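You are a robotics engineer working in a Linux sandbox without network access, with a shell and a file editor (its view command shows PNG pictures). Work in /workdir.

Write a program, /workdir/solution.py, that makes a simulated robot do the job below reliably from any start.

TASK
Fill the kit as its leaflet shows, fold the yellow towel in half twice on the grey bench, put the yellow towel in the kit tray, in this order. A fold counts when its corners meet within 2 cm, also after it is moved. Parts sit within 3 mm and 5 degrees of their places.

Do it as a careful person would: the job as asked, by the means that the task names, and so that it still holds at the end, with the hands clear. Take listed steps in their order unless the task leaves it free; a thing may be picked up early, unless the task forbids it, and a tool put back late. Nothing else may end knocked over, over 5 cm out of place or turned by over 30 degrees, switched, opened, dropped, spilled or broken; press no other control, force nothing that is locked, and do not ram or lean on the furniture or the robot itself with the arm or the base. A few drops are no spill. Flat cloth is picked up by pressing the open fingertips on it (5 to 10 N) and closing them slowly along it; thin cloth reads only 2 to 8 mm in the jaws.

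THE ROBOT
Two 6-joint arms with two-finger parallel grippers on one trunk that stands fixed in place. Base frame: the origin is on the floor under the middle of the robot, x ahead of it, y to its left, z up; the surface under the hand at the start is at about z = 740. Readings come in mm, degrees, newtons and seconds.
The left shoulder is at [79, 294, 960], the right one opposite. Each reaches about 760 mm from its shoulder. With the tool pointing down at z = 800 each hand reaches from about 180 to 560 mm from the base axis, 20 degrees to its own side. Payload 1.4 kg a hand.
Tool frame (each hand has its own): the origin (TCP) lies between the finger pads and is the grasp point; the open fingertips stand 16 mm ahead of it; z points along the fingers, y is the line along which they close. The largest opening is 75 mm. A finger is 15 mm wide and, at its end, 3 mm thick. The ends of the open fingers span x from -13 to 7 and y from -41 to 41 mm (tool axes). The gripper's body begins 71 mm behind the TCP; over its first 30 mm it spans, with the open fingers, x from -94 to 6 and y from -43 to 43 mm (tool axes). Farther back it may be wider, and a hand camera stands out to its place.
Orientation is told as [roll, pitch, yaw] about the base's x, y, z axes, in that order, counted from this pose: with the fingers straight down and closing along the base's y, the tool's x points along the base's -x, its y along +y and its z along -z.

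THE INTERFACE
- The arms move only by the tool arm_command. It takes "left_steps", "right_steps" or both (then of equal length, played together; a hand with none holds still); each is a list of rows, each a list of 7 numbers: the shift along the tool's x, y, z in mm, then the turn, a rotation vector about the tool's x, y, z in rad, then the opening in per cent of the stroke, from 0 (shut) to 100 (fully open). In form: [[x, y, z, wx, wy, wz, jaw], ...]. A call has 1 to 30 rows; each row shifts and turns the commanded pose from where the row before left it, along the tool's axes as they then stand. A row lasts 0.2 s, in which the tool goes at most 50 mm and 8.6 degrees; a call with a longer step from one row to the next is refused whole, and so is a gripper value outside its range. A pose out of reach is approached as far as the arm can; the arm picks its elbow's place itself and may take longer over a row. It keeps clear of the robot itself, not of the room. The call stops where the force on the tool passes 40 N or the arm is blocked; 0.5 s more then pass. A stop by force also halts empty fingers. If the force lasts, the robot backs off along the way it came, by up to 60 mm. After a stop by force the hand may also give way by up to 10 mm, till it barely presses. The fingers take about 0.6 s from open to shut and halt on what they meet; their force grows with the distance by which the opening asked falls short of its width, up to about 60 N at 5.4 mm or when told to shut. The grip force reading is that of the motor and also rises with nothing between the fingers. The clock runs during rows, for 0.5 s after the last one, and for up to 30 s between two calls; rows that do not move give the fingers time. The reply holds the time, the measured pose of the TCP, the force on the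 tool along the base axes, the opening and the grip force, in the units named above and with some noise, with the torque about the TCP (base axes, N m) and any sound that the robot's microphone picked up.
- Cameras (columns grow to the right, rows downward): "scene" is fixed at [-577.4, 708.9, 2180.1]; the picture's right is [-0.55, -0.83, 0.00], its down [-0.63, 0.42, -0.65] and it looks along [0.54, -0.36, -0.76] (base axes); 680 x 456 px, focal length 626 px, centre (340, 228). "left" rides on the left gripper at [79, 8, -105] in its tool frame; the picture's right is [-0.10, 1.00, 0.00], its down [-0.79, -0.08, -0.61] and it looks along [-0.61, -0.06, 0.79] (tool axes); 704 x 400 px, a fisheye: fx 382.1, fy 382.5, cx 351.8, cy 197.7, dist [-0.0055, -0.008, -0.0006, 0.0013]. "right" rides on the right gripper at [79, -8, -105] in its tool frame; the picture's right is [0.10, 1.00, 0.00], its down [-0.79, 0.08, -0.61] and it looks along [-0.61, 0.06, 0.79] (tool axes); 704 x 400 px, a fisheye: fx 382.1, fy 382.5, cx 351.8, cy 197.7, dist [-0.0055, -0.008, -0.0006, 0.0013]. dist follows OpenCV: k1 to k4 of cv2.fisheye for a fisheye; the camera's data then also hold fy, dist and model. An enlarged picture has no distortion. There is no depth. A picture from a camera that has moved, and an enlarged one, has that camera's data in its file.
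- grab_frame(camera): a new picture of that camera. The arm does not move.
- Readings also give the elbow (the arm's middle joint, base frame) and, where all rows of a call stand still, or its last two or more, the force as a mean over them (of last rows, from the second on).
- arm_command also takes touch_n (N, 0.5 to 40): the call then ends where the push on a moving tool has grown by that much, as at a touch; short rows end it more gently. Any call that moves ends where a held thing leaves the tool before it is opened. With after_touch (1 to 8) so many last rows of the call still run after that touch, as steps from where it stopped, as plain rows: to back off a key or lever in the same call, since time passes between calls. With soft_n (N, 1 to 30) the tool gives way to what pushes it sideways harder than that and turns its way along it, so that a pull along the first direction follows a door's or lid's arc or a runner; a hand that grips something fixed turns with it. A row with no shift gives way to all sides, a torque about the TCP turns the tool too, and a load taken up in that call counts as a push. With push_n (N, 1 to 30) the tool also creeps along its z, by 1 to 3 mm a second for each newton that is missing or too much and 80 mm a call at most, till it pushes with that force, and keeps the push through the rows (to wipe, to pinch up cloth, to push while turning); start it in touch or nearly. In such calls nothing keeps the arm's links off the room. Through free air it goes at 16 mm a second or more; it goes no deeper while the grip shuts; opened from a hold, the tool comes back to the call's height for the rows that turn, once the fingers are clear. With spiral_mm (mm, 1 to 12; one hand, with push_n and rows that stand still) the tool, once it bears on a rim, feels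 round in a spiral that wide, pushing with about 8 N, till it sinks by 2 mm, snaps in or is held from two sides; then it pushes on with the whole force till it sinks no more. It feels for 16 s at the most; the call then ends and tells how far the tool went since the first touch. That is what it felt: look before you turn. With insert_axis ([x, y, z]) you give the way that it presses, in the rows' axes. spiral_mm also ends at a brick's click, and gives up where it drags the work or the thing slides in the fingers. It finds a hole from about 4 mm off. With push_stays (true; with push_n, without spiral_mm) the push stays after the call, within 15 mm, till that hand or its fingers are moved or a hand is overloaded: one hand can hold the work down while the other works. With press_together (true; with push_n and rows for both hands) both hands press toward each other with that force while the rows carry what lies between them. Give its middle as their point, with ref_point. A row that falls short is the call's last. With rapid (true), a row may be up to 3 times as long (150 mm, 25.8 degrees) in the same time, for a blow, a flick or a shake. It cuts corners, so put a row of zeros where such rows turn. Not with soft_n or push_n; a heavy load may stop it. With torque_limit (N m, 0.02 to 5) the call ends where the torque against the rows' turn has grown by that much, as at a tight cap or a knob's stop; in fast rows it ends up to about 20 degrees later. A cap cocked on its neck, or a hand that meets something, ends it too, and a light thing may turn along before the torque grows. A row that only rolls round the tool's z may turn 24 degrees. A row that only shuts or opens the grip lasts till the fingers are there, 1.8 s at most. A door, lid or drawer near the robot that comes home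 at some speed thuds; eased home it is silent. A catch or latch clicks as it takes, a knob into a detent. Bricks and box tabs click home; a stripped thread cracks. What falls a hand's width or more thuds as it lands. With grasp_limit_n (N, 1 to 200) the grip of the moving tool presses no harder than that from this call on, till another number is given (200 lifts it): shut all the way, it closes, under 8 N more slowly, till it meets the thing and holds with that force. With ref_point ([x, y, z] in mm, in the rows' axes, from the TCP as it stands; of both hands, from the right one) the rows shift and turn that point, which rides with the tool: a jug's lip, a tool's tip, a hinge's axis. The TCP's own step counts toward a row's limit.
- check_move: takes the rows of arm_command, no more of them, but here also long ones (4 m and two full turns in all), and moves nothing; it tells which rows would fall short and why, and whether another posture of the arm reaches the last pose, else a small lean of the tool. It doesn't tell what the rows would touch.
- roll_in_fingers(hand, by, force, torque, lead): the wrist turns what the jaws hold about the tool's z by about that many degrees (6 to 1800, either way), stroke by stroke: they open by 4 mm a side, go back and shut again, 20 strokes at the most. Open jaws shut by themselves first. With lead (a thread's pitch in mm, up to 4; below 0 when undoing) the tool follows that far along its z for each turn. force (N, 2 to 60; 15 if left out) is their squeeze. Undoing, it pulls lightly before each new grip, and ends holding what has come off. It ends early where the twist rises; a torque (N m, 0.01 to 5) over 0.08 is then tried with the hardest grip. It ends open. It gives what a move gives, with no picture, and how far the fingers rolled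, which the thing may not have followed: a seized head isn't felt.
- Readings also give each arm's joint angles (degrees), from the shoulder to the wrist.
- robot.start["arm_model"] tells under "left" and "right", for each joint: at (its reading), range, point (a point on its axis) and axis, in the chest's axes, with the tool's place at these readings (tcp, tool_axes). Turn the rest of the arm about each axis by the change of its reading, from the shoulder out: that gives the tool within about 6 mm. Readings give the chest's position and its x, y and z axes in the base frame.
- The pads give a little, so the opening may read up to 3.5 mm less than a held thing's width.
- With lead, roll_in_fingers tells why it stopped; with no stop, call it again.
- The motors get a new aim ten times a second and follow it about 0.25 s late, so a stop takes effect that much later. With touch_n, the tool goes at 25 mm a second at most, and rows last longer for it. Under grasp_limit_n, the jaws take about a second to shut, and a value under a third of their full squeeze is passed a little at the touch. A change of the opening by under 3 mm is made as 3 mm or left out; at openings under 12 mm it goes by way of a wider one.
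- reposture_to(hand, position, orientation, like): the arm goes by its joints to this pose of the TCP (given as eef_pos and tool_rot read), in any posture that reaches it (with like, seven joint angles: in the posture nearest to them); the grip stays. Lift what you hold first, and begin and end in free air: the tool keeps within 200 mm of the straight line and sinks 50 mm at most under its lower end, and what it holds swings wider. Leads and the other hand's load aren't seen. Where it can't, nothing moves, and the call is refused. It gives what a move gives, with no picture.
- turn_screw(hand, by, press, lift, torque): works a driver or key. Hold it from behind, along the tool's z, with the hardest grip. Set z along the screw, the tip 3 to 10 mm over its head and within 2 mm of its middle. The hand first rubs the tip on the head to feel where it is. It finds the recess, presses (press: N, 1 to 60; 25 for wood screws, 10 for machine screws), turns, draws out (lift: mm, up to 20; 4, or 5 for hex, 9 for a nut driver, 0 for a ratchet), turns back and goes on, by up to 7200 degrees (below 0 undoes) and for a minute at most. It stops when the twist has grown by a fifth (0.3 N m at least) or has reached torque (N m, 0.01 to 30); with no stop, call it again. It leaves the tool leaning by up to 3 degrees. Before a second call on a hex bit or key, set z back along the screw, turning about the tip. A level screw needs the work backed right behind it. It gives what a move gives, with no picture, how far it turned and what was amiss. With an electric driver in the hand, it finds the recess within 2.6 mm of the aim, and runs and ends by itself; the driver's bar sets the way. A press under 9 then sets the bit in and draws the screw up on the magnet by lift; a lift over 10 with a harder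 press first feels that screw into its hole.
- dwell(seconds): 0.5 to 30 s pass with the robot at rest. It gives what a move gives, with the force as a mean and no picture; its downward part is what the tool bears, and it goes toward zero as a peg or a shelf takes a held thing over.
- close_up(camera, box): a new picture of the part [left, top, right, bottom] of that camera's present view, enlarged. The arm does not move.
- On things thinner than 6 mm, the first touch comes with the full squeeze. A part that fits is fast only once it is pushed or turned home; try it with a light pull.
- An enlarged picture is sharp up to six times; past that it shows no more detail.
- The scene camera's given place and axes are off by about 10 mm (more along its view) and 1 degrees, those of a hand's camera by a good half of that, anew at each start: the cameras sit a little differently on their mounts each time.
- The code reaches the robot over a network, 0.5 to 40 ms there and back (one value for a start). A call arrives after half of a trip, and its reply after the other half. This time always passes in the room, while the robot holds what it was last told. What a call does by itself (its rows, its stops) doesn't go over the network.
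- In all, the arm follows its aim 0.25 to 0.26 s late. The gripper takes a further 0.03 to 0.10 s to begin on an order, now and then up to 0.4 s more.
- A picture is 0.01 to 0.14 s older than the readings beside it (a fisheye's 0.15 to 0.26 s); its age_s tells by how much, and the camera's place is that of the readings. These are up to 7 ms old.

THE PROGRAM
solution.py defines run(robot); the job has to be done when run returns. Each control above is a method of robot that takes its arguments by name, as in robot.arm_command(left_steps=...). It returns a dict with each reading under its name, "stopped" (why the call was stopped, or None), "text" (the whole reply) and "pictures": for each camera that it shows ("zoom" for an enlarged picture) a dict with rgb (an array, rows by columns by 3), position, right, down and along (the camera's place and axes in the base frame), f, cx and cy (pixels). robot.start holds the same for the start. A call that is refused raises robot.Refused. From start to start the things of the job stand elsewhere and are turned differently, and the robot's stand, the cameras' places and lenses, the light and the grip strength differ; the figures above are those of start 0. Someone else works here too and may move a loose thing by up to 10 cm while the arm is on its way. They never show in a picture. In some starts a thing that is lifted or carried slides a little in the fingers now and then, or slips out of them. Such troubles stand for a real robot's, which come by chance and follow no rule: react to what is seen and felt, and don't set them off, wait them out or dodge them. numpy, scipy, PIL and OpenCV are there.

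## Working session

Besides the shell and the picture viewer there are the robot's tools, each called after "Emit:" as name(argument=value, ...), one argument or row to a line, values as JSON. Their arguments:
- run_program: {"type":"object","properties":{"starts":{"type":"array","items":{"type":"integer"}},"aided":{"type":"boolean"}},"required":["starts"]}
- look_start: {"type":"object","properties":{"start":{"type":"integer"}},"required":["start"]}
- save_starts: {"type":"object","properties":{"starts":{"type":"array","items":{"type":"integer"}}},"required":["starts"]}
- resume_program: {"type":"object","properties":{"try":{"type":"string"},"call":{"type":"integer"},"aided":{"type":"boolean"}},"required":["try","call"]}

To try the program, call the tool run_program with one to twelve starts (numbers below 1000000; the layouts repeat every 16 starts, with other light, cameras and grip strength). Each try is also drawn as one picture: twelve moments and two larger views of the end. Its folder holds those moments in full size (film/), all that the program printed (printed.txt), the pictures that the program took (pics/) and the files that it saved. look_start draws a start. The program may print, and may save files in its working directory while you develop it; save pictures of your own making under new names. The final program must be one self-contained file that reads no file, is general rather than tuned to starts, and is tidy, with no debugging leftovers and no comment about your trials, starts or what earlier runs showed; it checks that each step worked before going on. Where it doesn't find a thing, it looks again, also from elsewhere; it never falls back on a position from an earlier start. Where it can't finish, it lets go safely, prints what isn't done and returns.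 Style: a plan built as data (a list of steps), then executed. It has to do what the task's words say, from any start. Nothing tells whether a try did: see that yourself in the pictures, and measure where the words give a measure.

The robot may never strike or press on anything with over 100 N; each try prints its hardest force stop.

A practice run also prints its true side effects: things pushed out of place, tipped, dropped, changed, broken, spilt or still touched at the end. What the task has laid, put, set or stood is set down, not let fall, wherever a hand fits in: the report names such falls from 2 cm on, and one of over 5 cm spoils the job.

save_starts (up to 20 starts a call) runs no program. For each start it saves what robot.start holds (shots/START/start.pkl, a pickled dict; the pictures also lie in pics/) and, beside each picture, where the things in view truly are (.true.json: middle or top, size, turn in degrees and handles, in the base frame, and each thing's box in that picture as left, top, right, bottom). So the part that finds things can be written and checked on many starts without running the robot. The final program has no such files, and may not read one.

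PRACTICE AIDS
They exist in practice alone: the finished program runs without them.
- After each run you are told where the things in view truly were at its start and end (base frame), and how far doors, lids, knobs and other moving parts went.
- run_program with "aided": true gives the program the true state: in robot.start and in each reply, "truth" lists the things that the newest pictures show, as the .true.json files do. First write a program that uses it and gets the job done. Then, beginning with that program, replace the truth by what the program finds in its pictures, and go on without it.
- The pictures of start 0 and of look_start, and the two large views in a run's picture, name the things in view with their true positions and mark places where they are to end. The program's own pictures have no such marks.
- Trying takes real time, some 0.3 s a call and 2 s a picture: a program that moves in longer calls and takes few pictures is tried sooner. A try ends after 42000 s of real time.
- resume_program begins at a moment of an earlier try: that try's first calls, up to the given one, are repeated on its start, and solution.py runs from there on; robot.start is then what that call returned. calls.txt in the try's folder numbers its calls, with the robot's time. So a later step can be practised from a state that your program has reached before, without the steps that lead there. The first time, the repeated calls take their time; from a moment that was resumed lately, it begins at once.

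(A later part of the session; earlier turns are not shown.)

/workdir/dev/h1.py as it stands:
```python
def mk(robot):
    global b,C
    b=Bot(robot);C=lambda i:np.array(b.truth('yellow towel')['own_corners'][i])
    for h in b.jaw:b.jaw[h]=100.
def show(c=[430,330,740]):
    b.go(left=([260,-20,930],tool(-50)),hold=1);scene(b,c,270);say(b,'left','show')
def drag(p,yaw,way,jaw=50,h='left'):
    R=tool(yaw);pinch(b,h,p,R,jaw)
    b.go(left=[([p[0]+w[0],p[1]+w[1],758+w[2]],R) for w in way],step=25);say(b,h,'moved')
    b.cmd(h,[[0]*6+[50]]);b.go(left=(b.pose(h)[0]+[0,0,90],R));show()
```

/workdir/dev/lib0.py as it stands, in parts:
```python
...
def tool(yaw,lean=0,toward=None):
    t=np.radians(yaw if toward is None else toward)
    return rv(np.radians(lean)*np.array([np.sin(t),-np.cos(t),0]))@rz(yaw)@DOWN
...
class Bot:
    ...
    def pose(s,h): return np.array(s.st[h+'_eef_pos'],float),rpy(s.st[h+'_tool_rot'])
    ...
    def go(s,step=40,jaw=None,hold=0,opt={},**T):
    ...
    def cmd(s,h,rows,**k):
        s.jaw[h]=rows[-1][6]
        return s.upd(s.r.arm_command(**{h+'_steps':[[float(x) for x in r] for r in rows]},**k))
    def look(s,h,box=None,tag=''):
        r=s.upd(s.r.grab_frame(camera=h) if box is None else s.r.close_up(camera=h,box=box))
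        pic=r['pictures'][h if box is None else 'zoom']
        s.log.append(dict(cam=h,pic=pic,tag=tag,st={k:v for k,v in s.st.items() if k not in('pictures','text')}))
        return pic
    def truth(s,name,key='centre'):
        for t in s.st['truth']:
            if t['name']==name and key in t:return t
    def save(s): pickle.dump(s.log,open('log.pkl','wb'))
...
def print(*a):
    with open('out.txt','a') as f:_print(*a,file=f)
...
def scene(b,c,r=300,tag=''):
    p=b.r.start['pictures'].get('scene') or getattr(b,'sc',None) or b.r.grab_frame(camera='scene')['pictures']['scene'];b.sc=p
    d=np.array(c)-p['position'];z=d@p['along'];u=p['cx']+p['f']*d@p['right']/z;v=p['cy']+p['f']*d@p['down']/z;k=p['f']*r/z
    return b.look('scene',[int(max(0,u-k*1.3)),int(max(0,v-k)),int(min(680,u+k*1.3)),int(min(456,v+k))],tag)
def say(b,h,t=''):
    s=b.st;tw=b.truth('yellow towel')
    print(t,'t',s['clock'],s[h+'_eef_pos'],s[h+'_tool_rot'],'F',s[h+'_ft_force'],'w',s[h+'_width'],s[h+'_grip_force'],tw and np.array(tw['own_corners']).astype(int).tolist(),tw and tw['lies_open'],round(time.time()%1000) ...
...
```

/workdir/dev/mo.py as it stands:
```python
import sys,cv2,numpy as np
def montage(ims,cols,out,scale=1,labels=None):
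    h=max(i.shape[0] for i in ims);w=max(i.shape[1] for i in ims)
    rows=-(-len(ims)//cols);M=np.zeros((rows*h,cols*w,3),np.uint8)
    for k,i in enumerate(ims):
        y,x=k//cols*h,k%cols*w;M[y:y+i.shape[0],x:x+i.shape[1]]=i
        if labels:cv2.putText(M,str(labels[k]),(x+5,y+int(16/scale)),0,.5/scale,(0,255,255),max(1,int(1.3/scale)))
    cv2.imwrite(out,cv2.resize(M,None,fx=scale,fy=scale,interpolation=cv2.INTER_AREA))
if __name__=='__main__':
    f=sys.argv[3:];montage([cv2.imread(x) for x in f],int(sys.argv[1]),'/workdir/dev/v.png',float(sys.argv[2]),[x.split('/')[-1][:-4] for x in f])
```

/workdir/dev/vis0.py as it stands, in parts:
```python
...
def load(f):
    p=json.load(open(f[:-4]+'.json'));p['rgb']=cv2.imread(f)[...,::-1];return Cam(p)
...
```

View /workdir/dev/v.png

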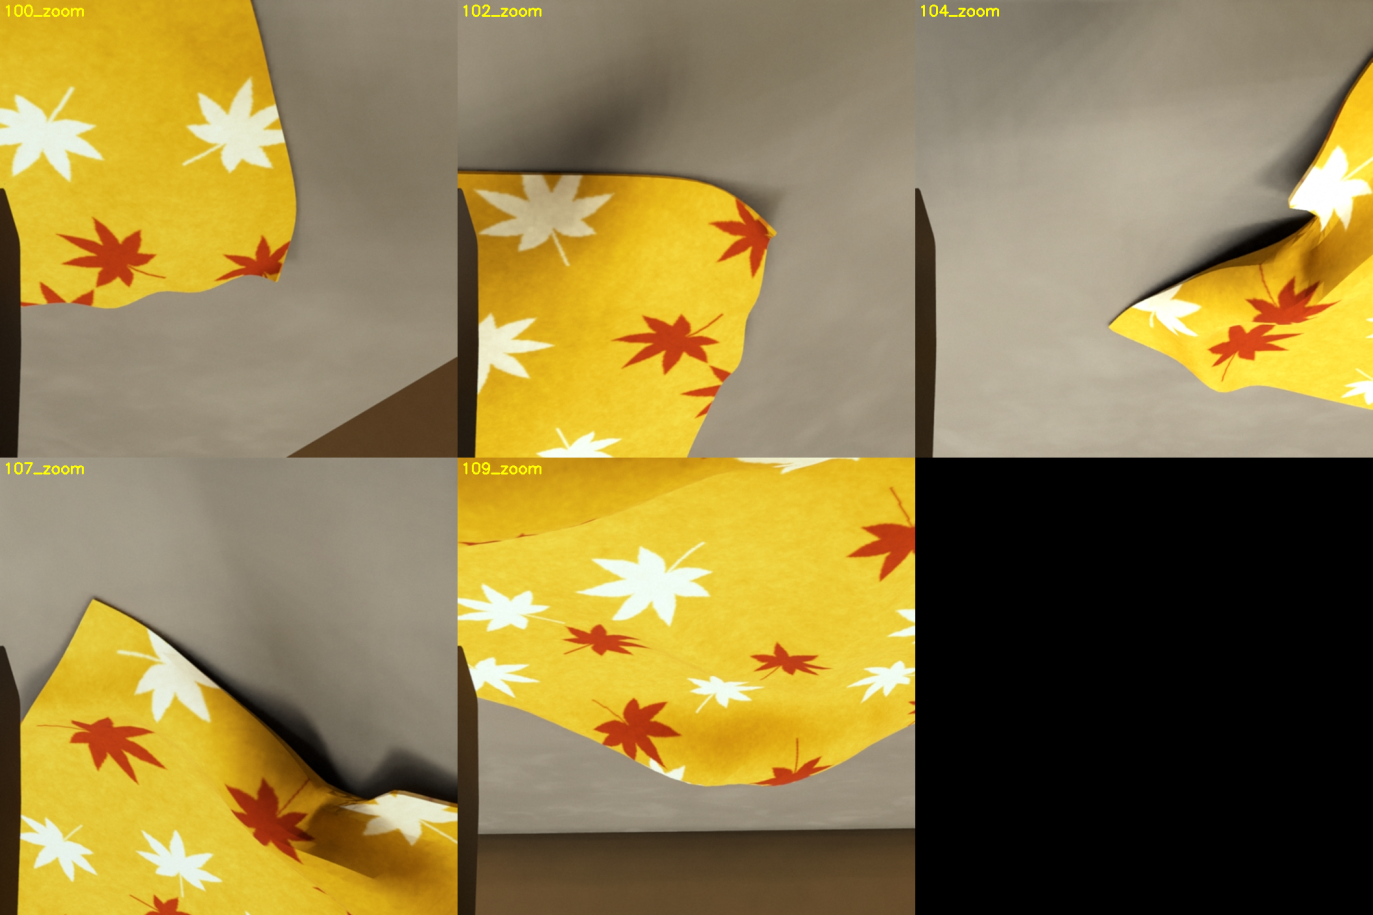

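```bash
cd /workdir/dev; cat >> h1.py <<'E'
SH={'left':np.array([60,300.]),'right':np.array([60,-300.])}
def az(h,p): d=np.array(p[:2])-SH[h];return np.degrees(np.arctan2(d[1],d[0]))
def auto(h,p,yaw=None):
    r=np.linalg.norm(np.array(p[:2])-SH[h]);z=p[2]
    l=max(np.interp(r,[430,500,600,650,700,750],[0,12,32,42,62,82])+max(0,z-900)*.13,(z-960)*.2+(r-300)*.05,0)
    return tool(az(h,p) if yaw is None else yaw,min(l,88),az(h,p))
def P(h,p,yaw=None): return (p,auto(h,p,yaw))
def pinch(b,h,xy,R,jaw=50,push=8,end=1):
    b.go(jaw=jaw,**{h:[([*xy,850],R),([*xy,790],R)]});b.go(**{h:([*xy,775],R)})
    r=b.go(step=5,opt=dict(touch_n=5),**{h:([*xy,735],R)});say(b,h,'touch')
    r=b.cmd(h,[[0]*6+[jaw]]*3+[[0]*6+[j] for j in np.linspace(jaw,end,8)]+[[0]*6+[end]]*3,push_n=push);say(b,h,'shut')
    b.cmd(h,[[0,0,-10,0,0,0,end]]*2);say(b,h,'unload')
def inw(i,k=28):
    d=(np.array(b.truth('yellow towel')['centre'])-C(i))[:2];d/=np.linalg.norm(d);return C(i)[:2]+k*d,np.degrees(np.arctan2(d[1],d[0]))
def near(y,ref,per=180): return ref+(y-ref+per/2)%per-per/2
def init(robot):
    r=robot.dwell(seconds=.5);robot.start.update({k:v for k,v in r.items() if k!='pictures'});mk(robot)
def release(*hs):
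    for h in hs:b.jaw[h]=40.
    b.go(hold=2,**{h:b.pose(h) for h in hs});b.go(**{h:(b.pose(h)[0]+[0,0,80],None) for h in hs})
E
cat > e4.py <<'E'
def run(robot):
    init(robot);h='left'
    p,a=inw(1);pinch(b,h,p,tool(near(a+90,az(h,p)),10))
    b.go(step=25,left=[P(h,[440,130,780]),P(h,[290,110,775])]);release(h);b.go(left=P(h,[300,500,900]));scene(b,[400,250,740],270)
    h='right';p,a=inw(1);pinch(b,h,p,tool(near(a+90,az(h,p),90),10))
    h='left';p,a=inw(2);pinch(b,h,p,tool(near(a+90,az(h,p)),0))
    def both(x,z,w=280,y=230):return dict(left=P('left',[x,y+w/2,z],0),right=P('right',[x,y-w/2,z],30))
    b.go(step=25,**both(330,900,260));b.go(step=25,**both(400,1120));b.go(**both(400,1120,290));say(b,'left','hang');say(b,'right','hang');scene(b,[400,250,950],270)
    b.go(step=25,**both(580,1100));say(b,'left','far');b.go(step=20,**both(560,1040));b.go(step=20,**both(330,800));scene(b,[400,250,740],270);b.go(step=20,**both(260,772));say(b,'left','laid')
    release('left','right');b.go(right=([300,-400,900],tool(0)));show([400,250,740])
E
cat lib0.py h1.py e4.py > ../solution.py
```

```text
(no output)
```

Emit:
resume_program(
  try="runs/008_start12",
  call=74,
  aided=true,
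)

```text
start 12: the program ran to its end; ended at 176 s after 36 calls; force stops 0; side effects: none; picture: runs/010_start12/film.png
truly, at the start (base frame, mm): red plum stamp middle [544.0, -384.0, 760.0], turned -145.0 degrees; blue wave stamp middle [236.0, -366.0, 760.0], turned -152.0 degrees; green pine stamp middle [437.0, -390.0, 760.0], turned 10.0 degrees; purple iris stamp middle [486.0, -334.0, 760.0], turned -20.0 degrees; red ink jar middle [313.0, -261.0, 760.0], turned 162.0 degrees; blue ink jar middle [334.0, -370.0, 760.0], turned -70.0 degrees; green ink jar middle [480.0, -277.0, 760.0], turned 2.0 degrees; yellow towel middle [368.0, 324.0, 759.0], its own corners [[394.0, 341.0, 741.0], [380.0, 239.0, 746.0], [397.0, 271.0, 793.0], [275.0, 432.0, 741.0]], 26% lying open; grey bench top [535.0, 80.0, 740.0], turned 90.0 degrees; kit tray top [449.0, -105.0, 745.0], turned 90.0 degrees; kit tray middle [395.0, -105.0, 753.0], turned -90.0 degrees
truly, at the end (base frame, mm): red plum stamp middle [544.0, -384.0, 760.0], turned -145.0 degrees; blue wave stamp middle [236.0, -366.0, 760.0], turned -152.0 degrees; green pine stamp middle [437.0, -390.0, 760.0], turned 10.0 degrees; purple iris stamp middle [486.0, -334.0, 760.0], turned -20.0 degrees; red ink jar middle [313.0, -261.0, 760.0], turned 162.0 degrees; blue ink jar middle [334.0, -370.0, 760.0], turned -70.0 degrees; green ink jar middle [480.0, -277.0, 760.0], turned 2.0 degrees; yellow towel middle [380.0, 253.0, 742.0], its own corners [[523.0, 77.0, 745.0], [230.0, 108.0, 741.0], [232.0, 416.0, 742.0], [534.0, 396.0, 751.0]], 96% lying open; grey bench top [535.0, 80.0, 740.0], turned 90.0 degrees; kit tray top [449.0, -105.0, 745.0], turned 90.0 degrees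; kit tray middle [395.0, -105.0, 753.0], turned -90.0 degrees
```

```bash
cd /workdir; cat runs/010_start12/out.txt | grep -v 'stopped\|above\|touch'; python3 dev/mo.py 2 1 $(ls runs/010_start12/pics/*zoom.png | tail -4); tail -1 runs/010_start12/calls.txt
```

```text
shut t 124.8 [510.1, 228.8, 757.0] [-1.3, -10.3, 7.0] F [-2.5, -0.9, 8.1] w 2.0 45.0 [[650, 418, 741], [513, 219, 740], [265, 401, 743], [492, 604, 751]] 0.89 885
unload t 125.7 [509.0, 229.5, 758.5] [-1.2, -10.4, 7.0] F [3.2, -0.3, 1.5] w 2.0 44.2 [[650, 418, 741], [512, 220, 740], [265, 401, 743], [492, 604, 751]] 0.89 887
shut t 143.4 [291.8, 128.1, 762.2] [-0.6, -10.3, 50.6] F [-0.1, -0.5, 8.8] w 0.0 31.9 [[525, 68, 744], [242, 113, 741], [240, 412, 743], [543, 392, 751]] 0.95 912
unload t 144.3 [291.4, 127.0, 763.7] [-0.6, -10.3, 50.6] F [1.1, 1.9, 0.4] w 0.0 31.2 [[525, 68, 744], [239, 114, 741], [240, 412, 743], [543, 392, 751]] 0.95 914
shut t 153.2 [255.5, 390.9, 756.8] [0.5, 0.5, 41.6] F [0.2, 0.1, 8.0] w 0.0 34.2 [[523, 78, 745], [230, 109, 741], [252, 398, 741], [534, 396, 751]] 0.95 930
unload t 154.1 [255.0, 389.6, 768.9] [0.2, 0.3, 41.6] F [-0.4, -0.2, -1.0] w 0.0 34.4 [[523, 77, 745], [230, 109, 741], [232, 416, 742], [534, 396, 751]] 0.96 931
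hang t 159.4 [399.0, 374.4, 1123.4] [8.2, -33.8, -2.5] F [-0.8, -0.6, -0.8] w 0.0 34.5 [[523, 77, 745], [230, 108, 741], [232, 416, 742], [534, 396, 751]] 0.96 935
hang t 159.4 [401.1, 85.3, 1118.0] [16.7, -40.5, 23.9] F [-0.4, 1.5, 0.8] w 0.0 31.5 [[523, 77, 745], [230, 108, 741], [232, 416, 742], [534, 396, 751]] 0.96 935
far t 161.6 [577.3, 374.9, 1103.3] [7.7, -42.8, -2.9] F [-3.1, 0.0, -3.7] w 0.0 34.3 [[523, 77, 745], [230, 108, 741], [232, 416, 742], [534, 396, 751]] 0.96 936
laid t 168.2 [258.2, 369.0, 768.6] [0.1, 0.8, 0.0] F [0.0, -1.2, 0.3] w 0.0 34.6 [[523, 77, 745], [230, 108, 741], [232, 416, 742], [534, 396, 751]] 0.96 940
show t 176.5 [259.4, -18.3, 933.2] [0.2, -0.2, -49.8] F [1.4, -0.9, 0.3] w 29.9 0.1 [[523, 77, 745], [230, 108, 741], [232, 416, 742], [534, 396, 751]] 0.96 945
110 176.5 s close_up
```

View /workdir/dev/v.png

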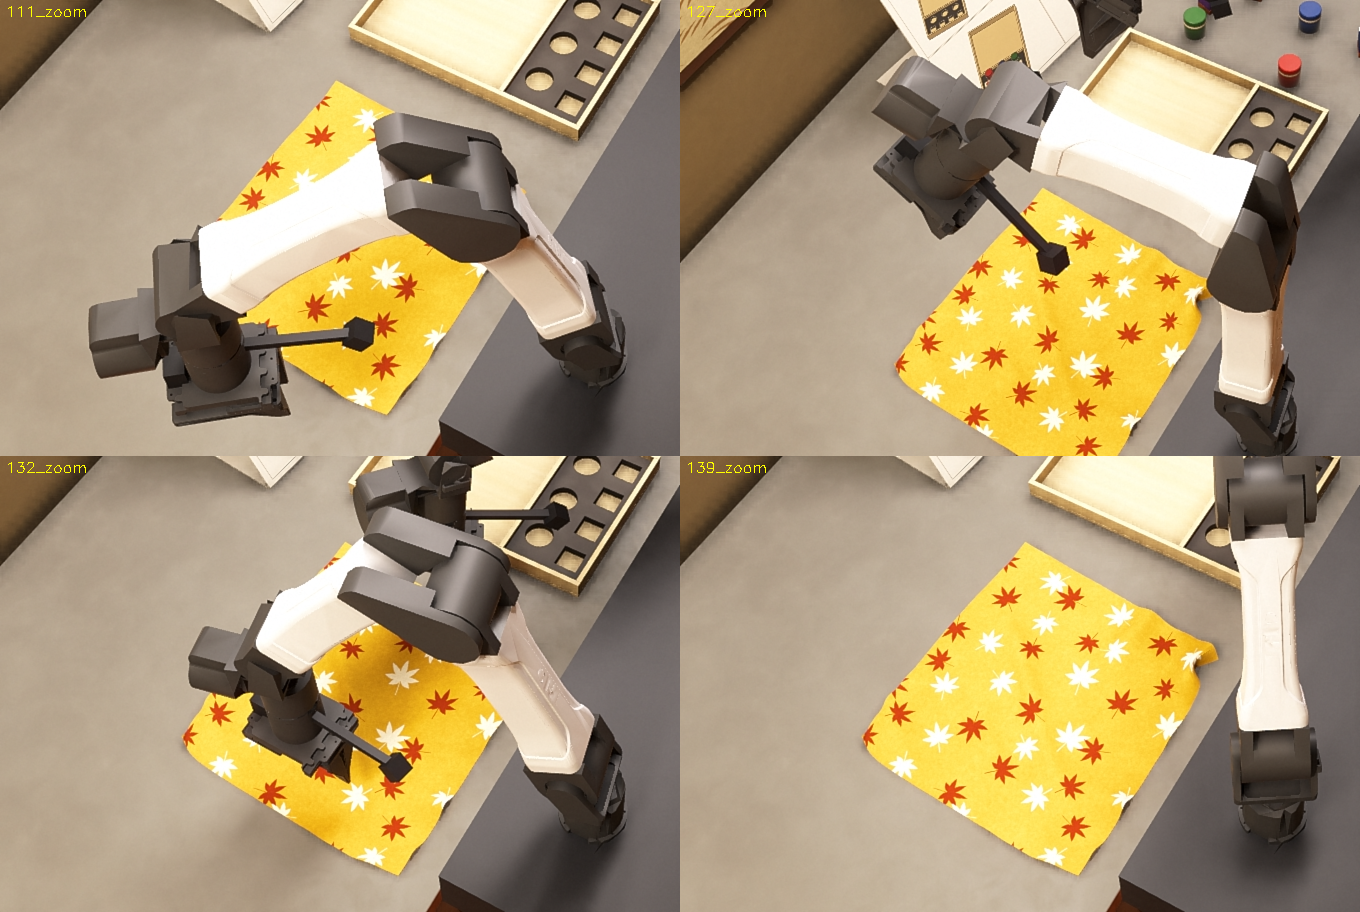

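```bash
cd /workdir/dev; cat > e4.py <<'E'
def run(robot):
    init(robot);h='left'
    for x,y in((400,250),(330,200),(330,320),(470,200),(470,320)):
        b.go(jaw=100,hold=2,left=([x+20,y,960],tool(0,10)));b.look(h,tag='flat');b.look(h,[152,0,552,230],tag='flatz')
    def M(u,v):return (C(2)*(1-u)*(1-v)+C(3)*u*(1-v)+C(0)*u*v+C(1)*(1-u)*v)[:2]
    for name,u,v,yaw,jaw,push in(('mid',.5,.5,0,50,8),('mid',.5,.5,0,100,8),('mid',.5,.5,0,25,8),('along',.05,.5,0,50,8),('across',.5,.02,0,50,8),('across',.5,.02,0,100,8),('corner',.07,.07,45,50,8),('corner',.07,.07,-45,80,8)):
        xy=M(u,v);R=tool(yaw)
        b.go(jaw=jaw,**{h:([*xy,800],R)});b.go(**{h:([*xy,775],R)})
        b.go(step=5,opt=dict(touch_n=5),**{h:([*xy,735],R)})
        b.cmd(h,[[0]*6+[jaw]]*4,push_n=push);b.look(h,tag='p')
        b.cmd(h,[[0]*6+[j] for j in np.linspace(jaw,jaw/2,6)],push_n=push);b.look(h,tag='p')
        b.cmd(h,[[0]*6+[j] for j in np.linspace(jaw/2,0,6)]+[[0]*7]*2,push_n=push);b.look(h,tag='p');say(b,h,f'{name} {jaw} {push}')
        b.cmd(h,[[0,0,-15,0,0,0,0]]*3);b.look(h,tag='p');print('   lifted',b.st['left_width'])
        b.cmd(h,[[0,0,10,0,0,0,0]]*2+[[0]*6+[60]]+[[0,0,-20,0,0,0,60]]*2);b.look(h,tag='p')
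    b.save()
E
cat lib0.py h1.py e4.py > ../solution.py
cat > pv.py <<'E'
import sys,pickle
from mo import *
L=[l for l in pickle.load(open(f'/workdir/runs/{sys.argv[1]}/log.pkl','rb')) if l['tag']=='p']
montage([l['pic']['rgb'][60:260,200:520,::-1] for l in L],int(sys.argv[2]),'/workdir/dev/v.png',.85)
E
```

```text
(no output)
```

Emit:
resume_program(
  try="runs/010_start12",
  call=110,
  aided=true,
)

```text
start 12: the program ran to its end; ended at 305 s after 120 calls; force stops 0; side effects: none; picture: runs/011_start12/film.png
truly, at the start (base frame, mm): red plum stamp middle [544.0, -384.0, 760.0], turned -145.0 degrees; blue wave stamp middle [236.0, -366.0, 760.0], turned -152.0 degrees; green pine stamp middle [437.0, -390.0, 760.0], turned 10.0 degrees; purple iris stamp middle [486.0, -334.0, 760.0], turned -20.0 degrees; red ink jar middle [313.0, -261.0, 760.0], turned 162.0 degrees; blue ink jar middle [334.0, -370.0, 760.0], turned -70.0 degrees; green ink jar middle [480.0, -277.0, 760.0], turned 2.0 degrees; yellow towel middle [368.0, 324.0, 759.0], its own corners [[394.0, 341.0, 741.0], [380.0, 239.0, 746.0], [397.0, 271.0, 793.0], [275.0, 432.0, 741.0]], 26% lying open; grey bench top [535.0, 80.0, 740.0], turned 90.0 degrees; kit tray top [449.0, -105.0, 745.0], turned 90.0 degrees; kit tray middle [395.0, -105.0, 753.0], turned -90.0 degrees
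truly, at the end (base frame, mm): red plum stamp middle [544.0, -384.0, 760.0], turned -145.0 degrees; blue wave stamp middle [236.0, -366.0, 760.0], turned -152.0 degrees; green pine stamp middle [437.0, -390.0, 760.0], turned 10.0 degrees; purple iris stamp middle [486.0, -334.0, 760.0], turned -20.0 degrees; red ink jar middle [313.0, -261.0, 760.0], turned 162.0 degrees; blue ink jar middle [334.0, -370.0, 760.0], turned -70.0 degrees; green ink jar middle [480.0, -277.0, 760.0], turned 2.0 degrees; yellow towel middle [371.0, 270.0, 746.0], its own corners [[540.0, 146.0, 743.0], [230.0, 150.0, 741.0], [206.0, 376.0, 767.0], [489.0, 393.0, 751.0]], 67% lying open; grey bench top [535.0, 80.0, 740.0], turned 90.0 degrees; kit tray top [449.0, -105.0, 745.0], turned 90.0 degrees; kit tray middle [395.0, -105.0, 753.0], turned -90.0 degrees
```

```bash
cd /workdir; cat runs/011_start12/out.txt | grep -v 'stopped\|above\|touch'; cd dev; python3 pv.py 011_start12 5
```

```text
mid 50 8 t 202.9 [380.4, 248.5, 755.6] [0.2, 0.3, 0.0] F [0.1, 0.3, 9.5] w 7.0 25.0 [[523, 102, 756], [240, 106, 741], [233, 401, 743], [525, 393, 751]] 0.83 115
   lifted 6.5
mid 100 8 t 216.0 [380.5, 248.7, 755.8] [0.2, 0.2, -0.2] F [-0.7, 0.8, 8.1] w 2.4 19.6 [[511, 114, 756], [266, 123, 741], [247, 382, 746], [510, 371, 751]] 0.64 142
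   lifted 2.4
mid 25 8 t 229.0 [386.2, 246.2, 755.7] [0.0, 0.4, 0.1] F [-0.7, -0.3, 8.7] w 3.4 52.2 [[523, 126, 753], [262, 126, 741], [239, 377, 747], [509, 365, 751]] 0.63 177
   lifted 3.4
along 50 8 t 246.4 [263.3, 252.6, 759.0] [1.3, 0.4, -0.1] F [0.6, 0.4, 2.0] w 3.7 0.7 [[531, 135, 752], [246, 136, 741], [234, 368, 746], [509, 359, 751]] 0.61 217
   lifted 2.4
across 50 8 t 263.3 [372.2, 359.1, 756.1] [-0.8, 0.4, -0.2] F [-0.5, -0.4, 10.0] w 1.4 4.2 [[532, 134, 750], [231, 156, 741], [230, 368, 746], [509, 361, 751]] 0.61 247
   lifted 0.7
across 100 8 t 275.8 [370.5, 356.7, 755.7] [-1.3, 0.3, 0.6] F [-0.6, -1.3, 8.0] w 2.4 51.3 [[534, 137, 752], [231, 156, 741], [215, 366, 742], [510, 372, 751]] 0.65 273
   lifted 2.4
corner 50 8 t 286.7 [235.2, 351.4, 756.5] [0.3, -0.1, 45.2] F [-0.4, 1.5, 9.4] w 14.3 1.1 [[535, 138, 751], [231, 156, 741], [222, 355, 740], [511, 381, 751]] 0.69 296
   lifted 0.0
corner 80 8 t 302.1 [236.9, 350.6, 756.9] [0.9, 0.5, -45.4] F [0.6, 0.2, 9.3] w 2.4 51.8 [[537, 140, 748], [231, 154, 741], [217, 367, 765], [498, 388, 751]] 0.66 324
   lifted 2.4
```

View /workdir/dev/v.png

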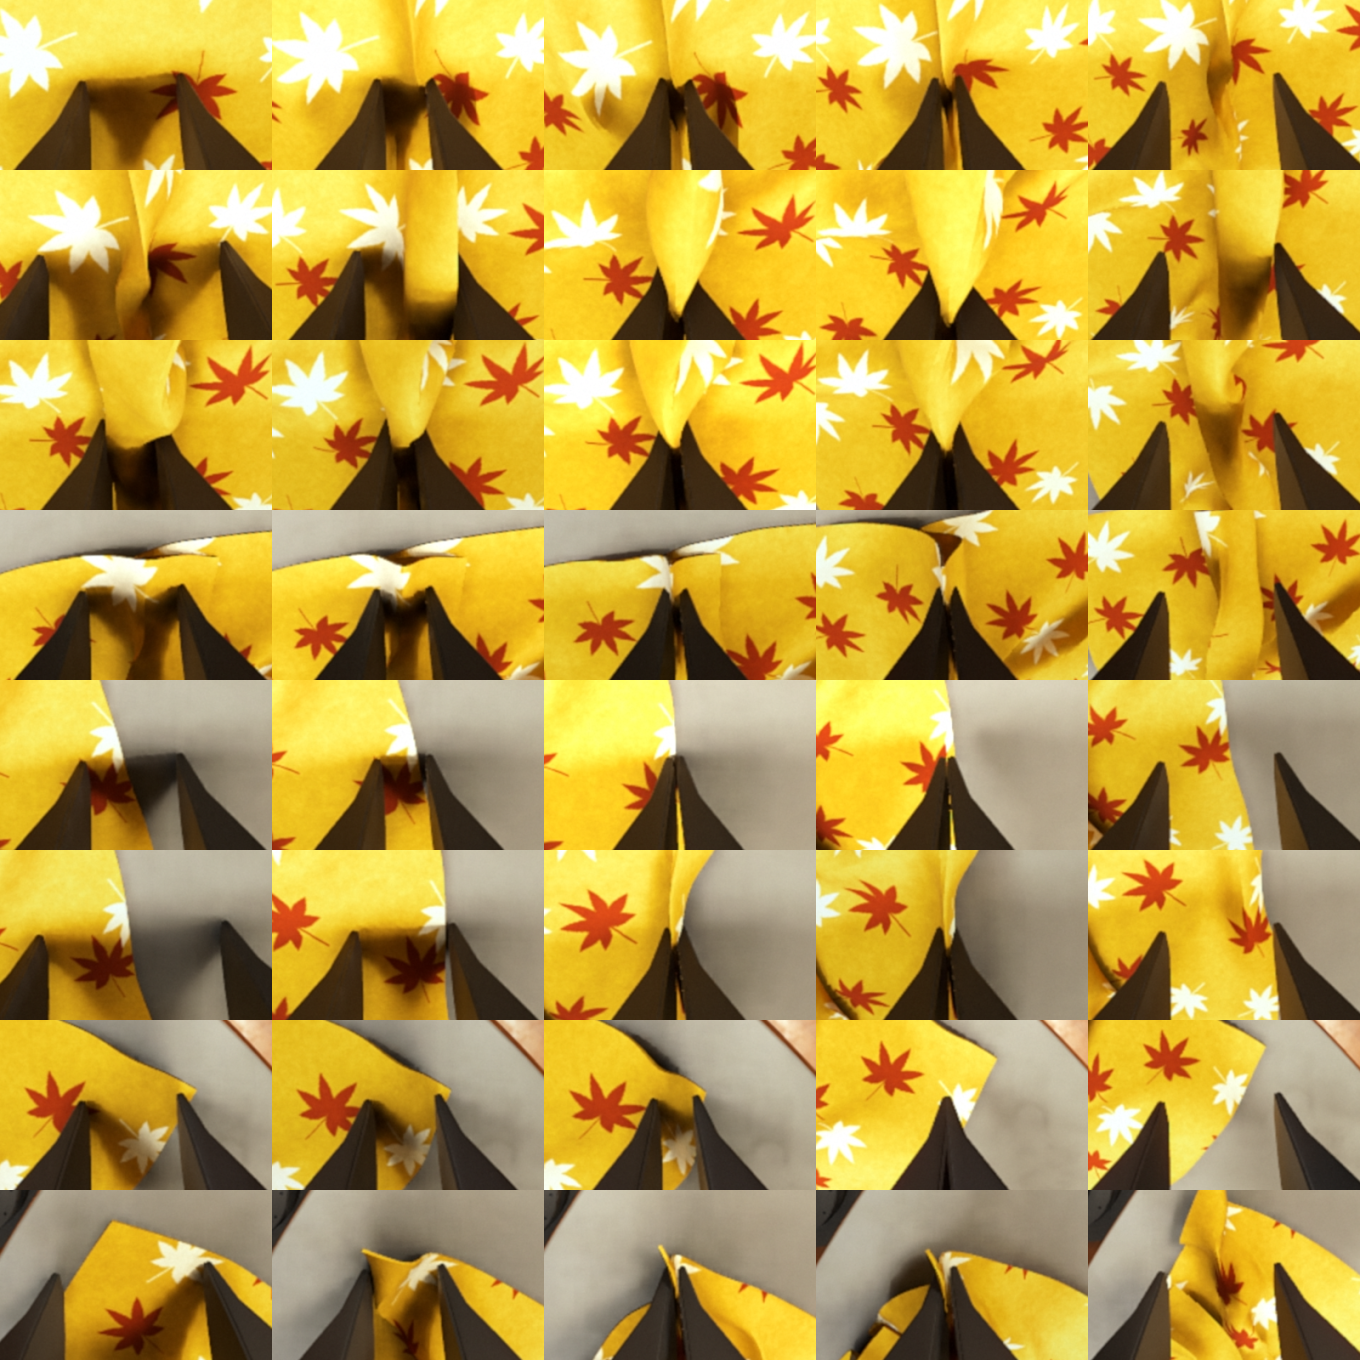

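```bash
cd /workdir/dev; cat >> h1.py <<'E'
def epinch(e,n,depth=45,jaw=80,push=7,h='left',lean=0):
    # e edge point, n inward normal
    yaw=near(np.degrees(np.arctan2(n[1],n[0]))+90,az(h,e));R=tool(yaw,lean);xy=e+n*(depth-jaw*.375)
    b.go(jaw=jaw,**{h:[([*xy,850],R),([*xy,790],R)]});b.go(**{h:([*xy,775],R)})
    b.go(step=5,opt=dict(touch_n=5),**{h:([*xy,735],R)})
    b.cmd(h,[[0]*6+[jaw]]*4+[[0]*6+[j] for j in np.linspace(jaw,0,10)[1:]]+[[0]*7]*3,push_n=push);say(b,h,'shut');b.look(h,tag='p')
    b.cmd(h,[[0,0,-10,0,0,0,0]]*2);return xy,R
def arc(a,e,H,R,n=12,zend=772):
    t=np.linspace(0,1,n+1)[1:]
    return [([*(a+(e-a)*s),765+(zend-765)*s+H*min(1,2.3*s,2.6*(1-s))],R) for s in t]
def U(v):return np.array(v[:2])/np.linalg.norm(v[:2])
E
cat > e4.py <<'E'
def run(robot):
    init(robot);h='left';c=[380,250,740]
    e=(C(2)+C(3))[:2]/2;g=(C(0)+C(1))[:2]/2;n=U(g-e)
    xy,R=epinch(e,n)
    w=arc(xy,g-n*45,125,R)
    b.go(step=25,left=w[:6]);scene(b,c,220);say(b,h,'half');b.go(step=25,left=w[6:]);scene(b,c,220);say(b,h,'over')
    b.cmd(h,[[0]*6+[100]]*2+[[0,0,-20,0,0,0,100]]*4);b.look(h);b.go(left=P(h,[300,620,900]));scene(b,c,220);say(b,h,'done')
E
cat lib0.py h1.py e4.py > ../solution.py
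cat > ../rv.sh <<'E'
#!/bin/bash
cd /workdir; d=$(ls -d runs/* | tail -1); echo $d $(tail -1 $d/calls.txt); grep -v 'stopped\|^touch' $d/out.txt
python3 dev/mo.py ${2:-3} ${3:-.7} $(ls $d/pics/*.png | grep -v 'scene\|/000_' | tail -$1)
E
chmod +x ../rv.sh
```

```text
(no output)
```

Emit:
resume_program(
  try="runs/010_start12",
  call=110,
  aided=true,
)

```text
start 12: the program ran to its end; ended at 200 s after 16 calls; force stops 0; side effects: none; picture: runs/012_start12/film.png
truly, at the start (base frame, mm): red plum stamp middle [544.0, -384.0, 760.0], turned -145.0 degrees; blue wave stamp middle [236.0, -366.0, 760.0], turned -152.0 degrees; green pine stamp middle [437.0, -390.0, 760.0], turned 10.0 degrees; purple iris stamp middle [486.0, -334.0, 760.0], turned -20.0 degrees; red ink jar middle [313.0, -261.0, 760.0], turned 162.0 degrees; blue ink jar middle [334.0, -370.0, 760.0], turned -70.0 degrees; green ink jar middle [480.0, -277.0, 760.0], turned 2.0 degrees; yellow towel middle [368.0, 324.0, 759.0], its own corners [[394.0, 341.0, 741.0], [380.0, 239.0, 746.0], [397.0, 271.0, 793.0], [275.0, 432.0, 741.0]], 26% lying open; grey bench top [535.0, 80.0, 740.0], turned 90.0 degrees; kit tray top [449.0, -105.0, 745.0], turned 90.0 degrees; kit tray middle [395.0, -105.0, 753.0], turned -90.0 degrees
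truly, at the end (base frame, mm): red plum stamp middle [544.0, -384.0, 760.0], turned -145.0 degrees; blue wave stamp middle [236.0, -366.0, 760.0], turned -152.0 degrees; green pine stamp middle [437.0, -390.0, 760.0], turned 10.0 degrees; purple iris stamp middle [486.0, -334.0, 760.0], turned -20.0 degrees; red ink jar middle [313.0, -261.0, 760.0], turned 162.0 degrees; blue ink jar middle [334.0, -370.0, 760.0], turned -70.0 degrees; green ink jar middle [480.0, -277.0, 760.0], turned 2.0 degrees; yellow towel middle [382.0, 185.0, 746.0], its own corners [[525.0, 92.0, 745.0], [232.0, 113.0, 741.0], [384.0, 241.0, 755.0], [395.0, 218.0, 753.0]], 45% lying open; grey bench top [535.0, 80.0, 740.0], turned 90.0 degrees; kit tray top [449.0, -105.0, 745.0], turned 90.0 degrees; kit tray middle [395.0, -105.0, 753.0], turned -90.0 degrees
```

```bash
/workdir/rv.sh 5
```

```text
runs/012_start12 126 199.8 s close_up
shut t 188.1 [382.3, 384.8, 756.0] [-1.6, 0.1, -0.8] F [-0.4, -1.8, 7.1] w 8.8 45.9 [[524, 93, 745], [233, 112, 741], [244, 436, 741], [519, 414, 751]] 0.91 386
half t 191.8 [377.8, 267.4, 891.1] [0.2, 0.1, -1.5] F [1.2, -0.1, -0.5] w 8.3 42.7 [[525, 92, 745], [232, 113, 741], [382, 287, 770], [404, 293, 782]] 0.55 396
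over t 194.6 [377.9, 137.2, 777.1] [-0.2, -0.4, -1.2] F [-0.9, 0.6, -0.2] w 8.3 42.6 [[525, 92, 745], [232, 113, 741], [388, 235, 754], [395, 218, 753]] 0.45 402
done t 199.8 [299.4, 617.7, 903.7] [-0.4, -0.9, 53.3] F [-1.4, -2.0, -0.7] w 75.0 0.0 [[525, 92, 745], [232, 113, 741], [384, 241, 755], [395, 218, 753]] 0.45 410
```

View /workdir/dev/v.png

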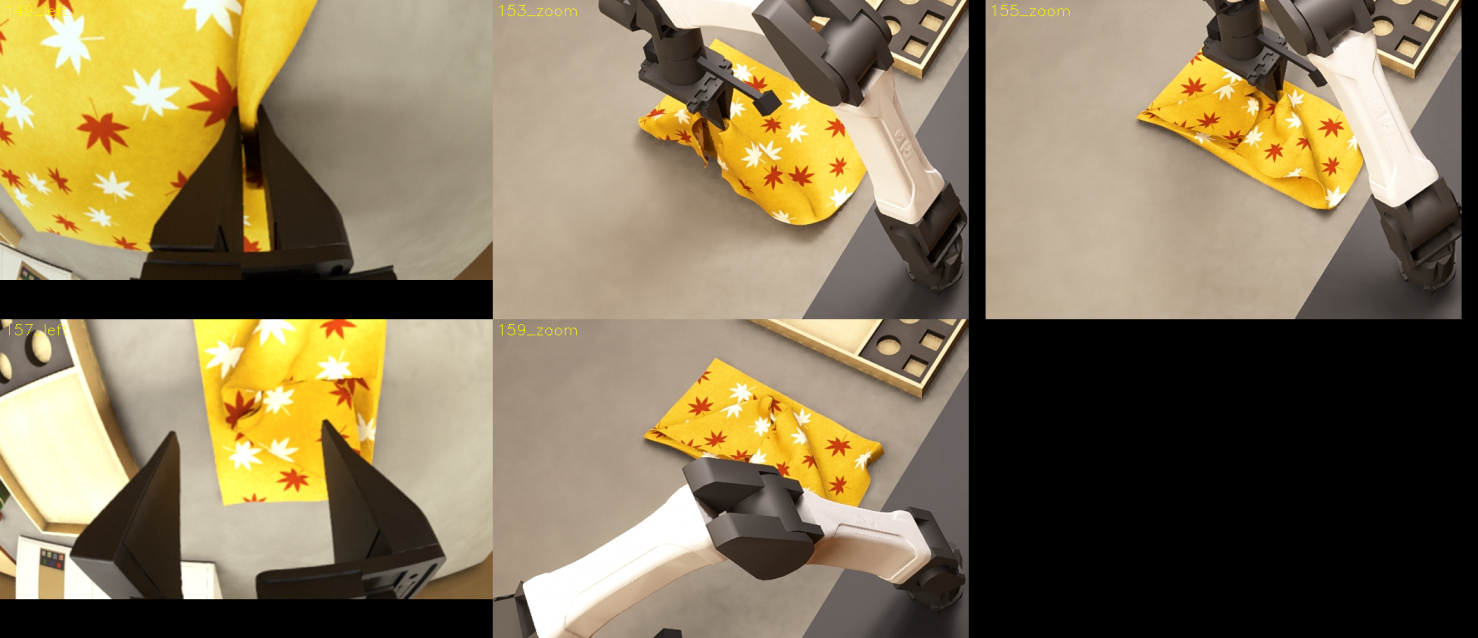

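```bash
cd /workdir/dev; cat >> h1.py <<'E'
def slide(p,q,push=3,jaw=0,h='left',yaw=0,lean=0):
    R=tool(yaw,lean);b.go(jaw=jaw,**{h:[([*p,850],R),([*p,790],R)]});b.go(**{h:([*p,775],R)})
    b.go(step=5,opt=dict(touch_n=4),**{h:([*p,735],R)});say(b,h,'down')
    d=R.T@np.r_[q-p,0];n=int(np.linalg.norm(d)/12)+1
    b.cmd(h,[[0]*6+[jaw]]*3+[[*d/n,0,0,0,jaw]]*n,push_n=push);say(b,h,'slid')
    b.cmd(h,[[0,0,-20,0,0,0,jaw]]*4);say(b,h,'up')
E
cat > e4.py <<'E'
def run(robot):
    init(robot);h='left';c=[380,250,740]
    p=C(2)[:2]+[-15,-15];slide(p,p+[-60,-50],2);show(c)
    p=np.array([385,150]);slide(p,p+[0,-40],1);show(c)
    p=C(0)[:2]+[-18,18];slide(p,p+[40,0],3,lean=25,yaw=-20);show(c)
E
cat lib0.py h1.py e4.py > ../solution.py
```

```text
(no output)
```

Emit:
resume_program(
  try="runs/012_start12",
  call=126,
  aided=true,
)

```text
start 12: the program ran to its end; ended at 232 s after 23 calls; force stops 0; side effects: none; picture: runs/013_start12/film.png
truly, at the start (base frame, mm): red plum stamp middle [544.0, -384.0, 760.0], turned -145.0 degrees; blue wave stamp middle [236.0, -366.0, 760.0], turned -152.0 degrees; green pine stamp middle [437.0, -390.0, 760.0], turned 10.0 degrees; purple iris stamp middle [486.0, -334.0, 760.0], turned -20.0 degrees; red ink jar middle [313.0, -261.0, 760.0], turned 162.0 degrees; blue ink jar middle [334.0, -370.0, 760.0], turned -70.0 degrees; green ink jar middle [480.0, -277.0, 760.0], turned 2.0 degrees; yellow towel middle [368.0, 324.0, 759.0], its own corners [[394.0, 341.0, 741.0], [380.0, 239.0, 746.0], [397.0, 271.0, 793.0], [275.0, 432.0, 741.0]], 26% lying open; grey bench top [535.0, 80.0, 740.0], turned 90.0 degrees; kit tray top [449.0, -105.0, 745.0], turned 90.0 degrees; kit tray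 middle [395.0, -105.0, 753.0], turned -90.0 degrees
truly, at the end (base frame, mm): red plum stamp middle [544.0, -384.0, 760.0], turned -145.0 degrees; blue wave stamp middle [236.0, -366.0, 760.0], turned -152.0 degrees; green pine stamp middle [437.0, -390.0, 760.0], turned 10.0 degrees; purple iris stamp middle [486.0, -334.0, 760.0], turned -20.0 degrees; red ink jar middle [313.0, -261.0, 760.0], turned 162.0 degrees; blue ink jar middle [334.0, -370.0, 760.0], turned -70.0 degrees; green ink jar middle [480.0, -277.0, 760.0], turned 2.0 degrees; yellow towel middle [369.0, 106.0, 746.0], its own corners [[524.0, 23.0, 744.0], [208.0, 24.0, 741.0], [367.0, 161.0, 752.0], [381.0, 140.0, 753.0]], 46% lying open; grey bench top [535.0, 80.0, 740.0], turned 90.0 degrees; kit tray top [449.0, -105.0, 745.0], turned 90.0 degrees; kit tray middle [395.0, -105.0, 753.0], turned -90.0 degrees
```

```bash
/workdir/rv.sh 3
```

```text
runs/013_start12 149 232.4 s close_up
down t 206.6 [366.7, 226.1, 758.8] [-0.1, 0.2, 0.0] F [0.0, -0.3, 0.9] w 0.0 36.4 [[525, 92, 745], [232, 113, 741], [384, 242, 743], [395, 219, 753]] 0.45 493
slid t 209.1 [315.5, 177.2, 758.1] [0.1, -1.2, 0.1] F [3.0, 1.2, 4.7] w 0.0 36.1 [[494, 72, 744], [184, 57, 741], [334, 196, 743], [347, 178, 753]] 0.46 499
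up t 210.4 [304.8, 179.2, 829.5] [0.9, 0.6, 0.0] F [-0.6, -0.4, -1.4] w 0.0 35.9 [[494, 72, 744], [183, 55, 740], [331, 196, 752], [346, 179, 753]] 0.46 500
show t 212.6 [259.4, -18.5, 935.3] [0.0, -0.9, -49.4] F [-1.4, 1.9, -0.2] w 0.0 36.4 [[494, 72, 744], [183, 55, 740], [331, 196, 752], [346, 179, 753]] 0.46 502
down t 217.3 [385.7, 149.2, 758.8] [-0.2, 0.2, 0.0] F [0.3, -0.9, 1.3] w 0.0 36.5 [[494, 73, 745], [183, 55, 740], [331, 196, 752], [346, 179, 753]] 0.46 507
slid t 219.2 [384.8, 112.3, 758.7] [-0.2, 0.3, -0.1] F [-1.3, 1.2, 1.1] w 0.0 36.4 [[480, 24, 743], [175, 54, 731], [340, 173, 752], [351, 150, 753]] 0.46 511
up t 220.5 [384.8, 111.8, 831.5] [0.0, 0.7, -0.1] F [-0.2, 0.0, -0.9] w 0.0 36.1 [[480, 24, 743], [175, 54, 731], [340, 173, 752], [351, 151, 753]] 0.46 513
show t 222.6 [258.2, -22.2, 931.8] [0.0, -0.3, -49.5] F [1.0, -2.5, 0.6] w 0.0 36.6 [[480, 24, 743], [175, 54, 731], [340, 173, 752], [351, 151, 753]] 0.46 515
down t 227.1 [464.2, 42.4, 759.1] [0.1, -25.3, -20.1] F [-0.3, -0.9, 1.1] w 0.0 36.2 [[481, 23, 743], [175, 54, 731], [340, 173, 752], [351, 151, 753]] 0.46 519
slid t 229.0 [506.2, 40.1, 758.8] [-0.3, -25.5, -19.5] F [-1.9, -0.3, 1.0] w 0.0 36.3 [[525, 22, 744], [208, 24, 741], [367, 161, 752], [381, 140, 753]] 0.46 523
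up t 230.3 [476.0, 53.4, 819.9] [0.0, -24.7, -19.8] F [1.0, -1.3, -0.2] w 0.0 36.1 [[524, 23, 744], [208, 24, 741], [367, 161, 752], [381, 140, 753]] 0.46 525
show t 232.4 [255.8, -16.5, 933.0] [0.3, -0.2, -50.1] F [-1.2, 0.2, -0.2] w 0.0 36.5 [[524, 23, 744], [208, 24, 741], [367, 161, 752], [381, 140, 753]] 0.46 526
```

View /workdir/dev/v.png

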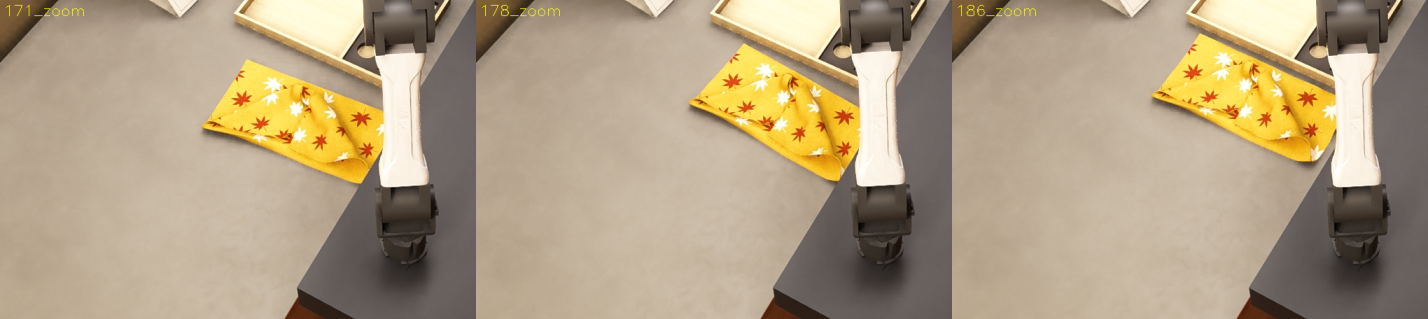

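```bash
cd /workdir/dev; cat >> h1.py <<'E'
def spin(p,q,y0,y1,push=4,jaw=100,h='left',lean=0):
    R=tool(y0,lean);b.go(jaw=jaw,**{h:[([*p,850],R),([*p,790],R)]});b.go(**{h:([*p,775],R)})
    b.go(step=5,opt=dict(touch_n=4),**{h:([*p,735],R)});b.cmd(h,[[0]*6+[jaw]]*3,push_n=push)
    b.go(step=8,opt=dict(push_n=push),**{h:([*q,b.pose(h)[0][2]],tool(y1,lean))});b.cmd(h,[[0,0,-20,0,0,0,jaw]]*4);say(b,h,'spun')
E
cat > e4.py <<'E'
def run(robot):
    init(robot);c=[400,250,740]
    spin([380,250],[428,254],15,-15);show(c)
    n=U(C(0)+C(3)-C(1)-C(2));t=U(C(2)-C(1));A={}
    A['right']=epinch(C(1)[:2]+t*40,n,40,80,h='right',lean=28)
    A['left']=epinch(C(2)[:2]-t*30,n,40,80,h='left')
    G={'right':C(0)[:2]+t*40-n*35,'left':C(3)[:2]-t*30-n*35}
    W={h:[P(h,p,58) for p,_ in arc(A[h][0],G[h],125,None)] for h in A}
    b.go(step=25,**{h:w[:6] for h,w in W.items()});scene(b,c,250);say(b,'left','half');b.go(step=25,hold=2,**{h:w[6:] for h,w in W.items()});scene(b,c,250);say(b,'left','over');say(b,'right')
    b.look('left');b.look('right')
    for h in A:b.jaw[h]=70.
    b.go(hold=2,**{h:b.pose(h) for h in A});say(b,'left','open');b.go(**{h:(b.pose(h)[0]+[-10,-15,80],None) for h in A});b.look('left');b.look('right')
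    b.go(right=([300,-400,900],tool(0)));show(c)
E
cat lib0.py h1.py e4.py > ../solution.py
```

```text
(no output)
```

Emit:
resume_program(
  try="runs/010_start12",
  call=110,
  aided=true,
)

```text
start 12: the program ran to its end; ended at 231 s after 37 calls; force stops 0; side effects: none; picture: runs/014_start12/film.png
truly, at the start (base frame, mm): red plum stamp middle [544.0, -384.0, 760.0], turned -145.0 degrees; blue wave stamp middle [236.0, -366.0, 760.0], turned -152.0 degrees; green pine stamp middle [437.0, -390.0, 760.0], turned 10.0 degrees; purple iris stamp middle [486.0, -334.0, 760.0], turned -20.0 degrees; red ink jar middle [313.0, -261.0, 760.0], turned 162.0 degrees; blue ink jar middle [334.0, -370.0, 760.0], turned -70.0 degrees; green ink jar middle [480.0, -277.0, 760.0], turned 2.0 degrees; yellow towel middle [368.0, 324.0, 759.0], its own corners [[394.0, 341.0, 741.0], [380.0, 239.0, 746.0], [397.0, 271.0, 793.0], [275.0, 432.0, 741.0]], 26% lying open; grey bench top [535.0, 80.0, 740.0], turned 90.0 degrees; kit tray top [449.0, -105.0, 745.0], turned 90.0 degrees; kit tray middle [395.0, -105.0, 753.0], turned -90.0 degrees
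truly, at the end (base frame, mm): red plum stamp middle [544.0, -384.0, 760.0], turned -145.0 degrees; blue wave stamp middle [236.0, -366.0, 760.0], turned -152.0 degrees; green pine stamp middle [437.0, -390.0, 760.0], turned 10.0 degrees; purple iris stamp middle [486.0, -334.0, 760.0], turned -20.0 degrees; red ink jar middle [313.0, -261.0, 760.0], turned 162.0 degrees; blue ink jar middle [334.0, -370.0, 760.0], turned -70.0 degrees; green ink jar middle [480.0, -277.0, 760.0], turned 2.0 degrees; yellow towel middle [459.0, 271.0, 746.0], its own corners [[524.0, 67.0, 742.0], [281.0, 253.0, 741.0], [569.0, 385.0, 760.0], [578.0, 385.0, 751.0]], 63% lying open; grey bench top [535.0, 80.0, 740.0], turned 90.0 degrees; kit tray top [449.0, -105.0, 745.0], turned 90.0 degrees; kit tray middle [395.0, -105.0, 753.0], turned -90.0 degrees
```

```bash
/workdir/rv.sh 10
```

```text
runs/014_start12 147 231.2 s close_up
spun t 187.0 [424.5, 256.5, 824.1] [0.0, 0.5, -14.6] F [0.9, -0.7, 0.3] w 74.5 0.1 [[535, 63, 744], [236, 140, 741], [284, 415, 742], [586, 383, 751]] 0.93 571
show t 189.5 [259.1, -21.6, 935.0] [0.2, -0.9, -50.2] F [0.4, -2.7, 0.2] w 74.5 0.0 [[535, 63, 744], [236, 140, 741], [284, 415, 742], [586, 383, 751]] 0.93 574
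shut t 194.8 [279.8, -181.2, 882.3] [4.6, -10.7, 29.2] F [0.6, 0.2, -1.1] w 60.0 0.1 [[535, 63, 744], [236, 140, 741], [284, 415, 742], [586, 383, 751]] 0.93 578
shut t 211.7 [296.1, 382.6, 755.2] [-1.8, 0.8, 80.1] F [-0.2, 0.3, 7.6] w 5.6 6.6 [[536, 65, 744], [234, 138, 741], [298, 407, 742], [578, 385, 751]] 0.91 609
half t 218.4 [411.6, 373.8, 896.0] [0.1, -0.3, 58.5] F [-1.6, -1.0, -0.9] w 1.9 52.0 [[526, 67, 742], [241, 203, 741], [431, 404, 893], [578, 385, 751]] 0.72 624
over t 221.6 [536.7, 362.7, 773.6] [-6.1, -6.0, 58.2] F [-1.8, -0.3, -0.4] w 1.9 51.6 [[524, 67, 742], [281, 253, 741], [556, 393, 773], [578, 385, 751]] 0.63 633
 t 221.6 [509.1, 108.5, 776.1] [-10.4, -32.2, 61.1] F [-0.3, 0.6, 0.0] w 0.0 40.0 [[524, 67, 742], [281, 253, 741], [556, 393, 773], [578, 385, 751]] 0.63 633
open t 223.2 [539.5, 362.0, 773.1] [-6.7, -6.3, 58.2] F [1.1, 0.7, 0.7] w 52.5 0.0 [[524, 67, 742], [281, 253, 741], [568, 386, 760], [578, 385, 751]] 0.63 637
show t 231.2 [259.0, -17.6, 935.7] [0.4, -0.4, -49.8] F [0.8, 0.8, -0.3] w 52.5 0.2 [[524, 67, 742], [281, 253, 741], [569, 385, 760], [578, 385, 751]] 0.63 645
```

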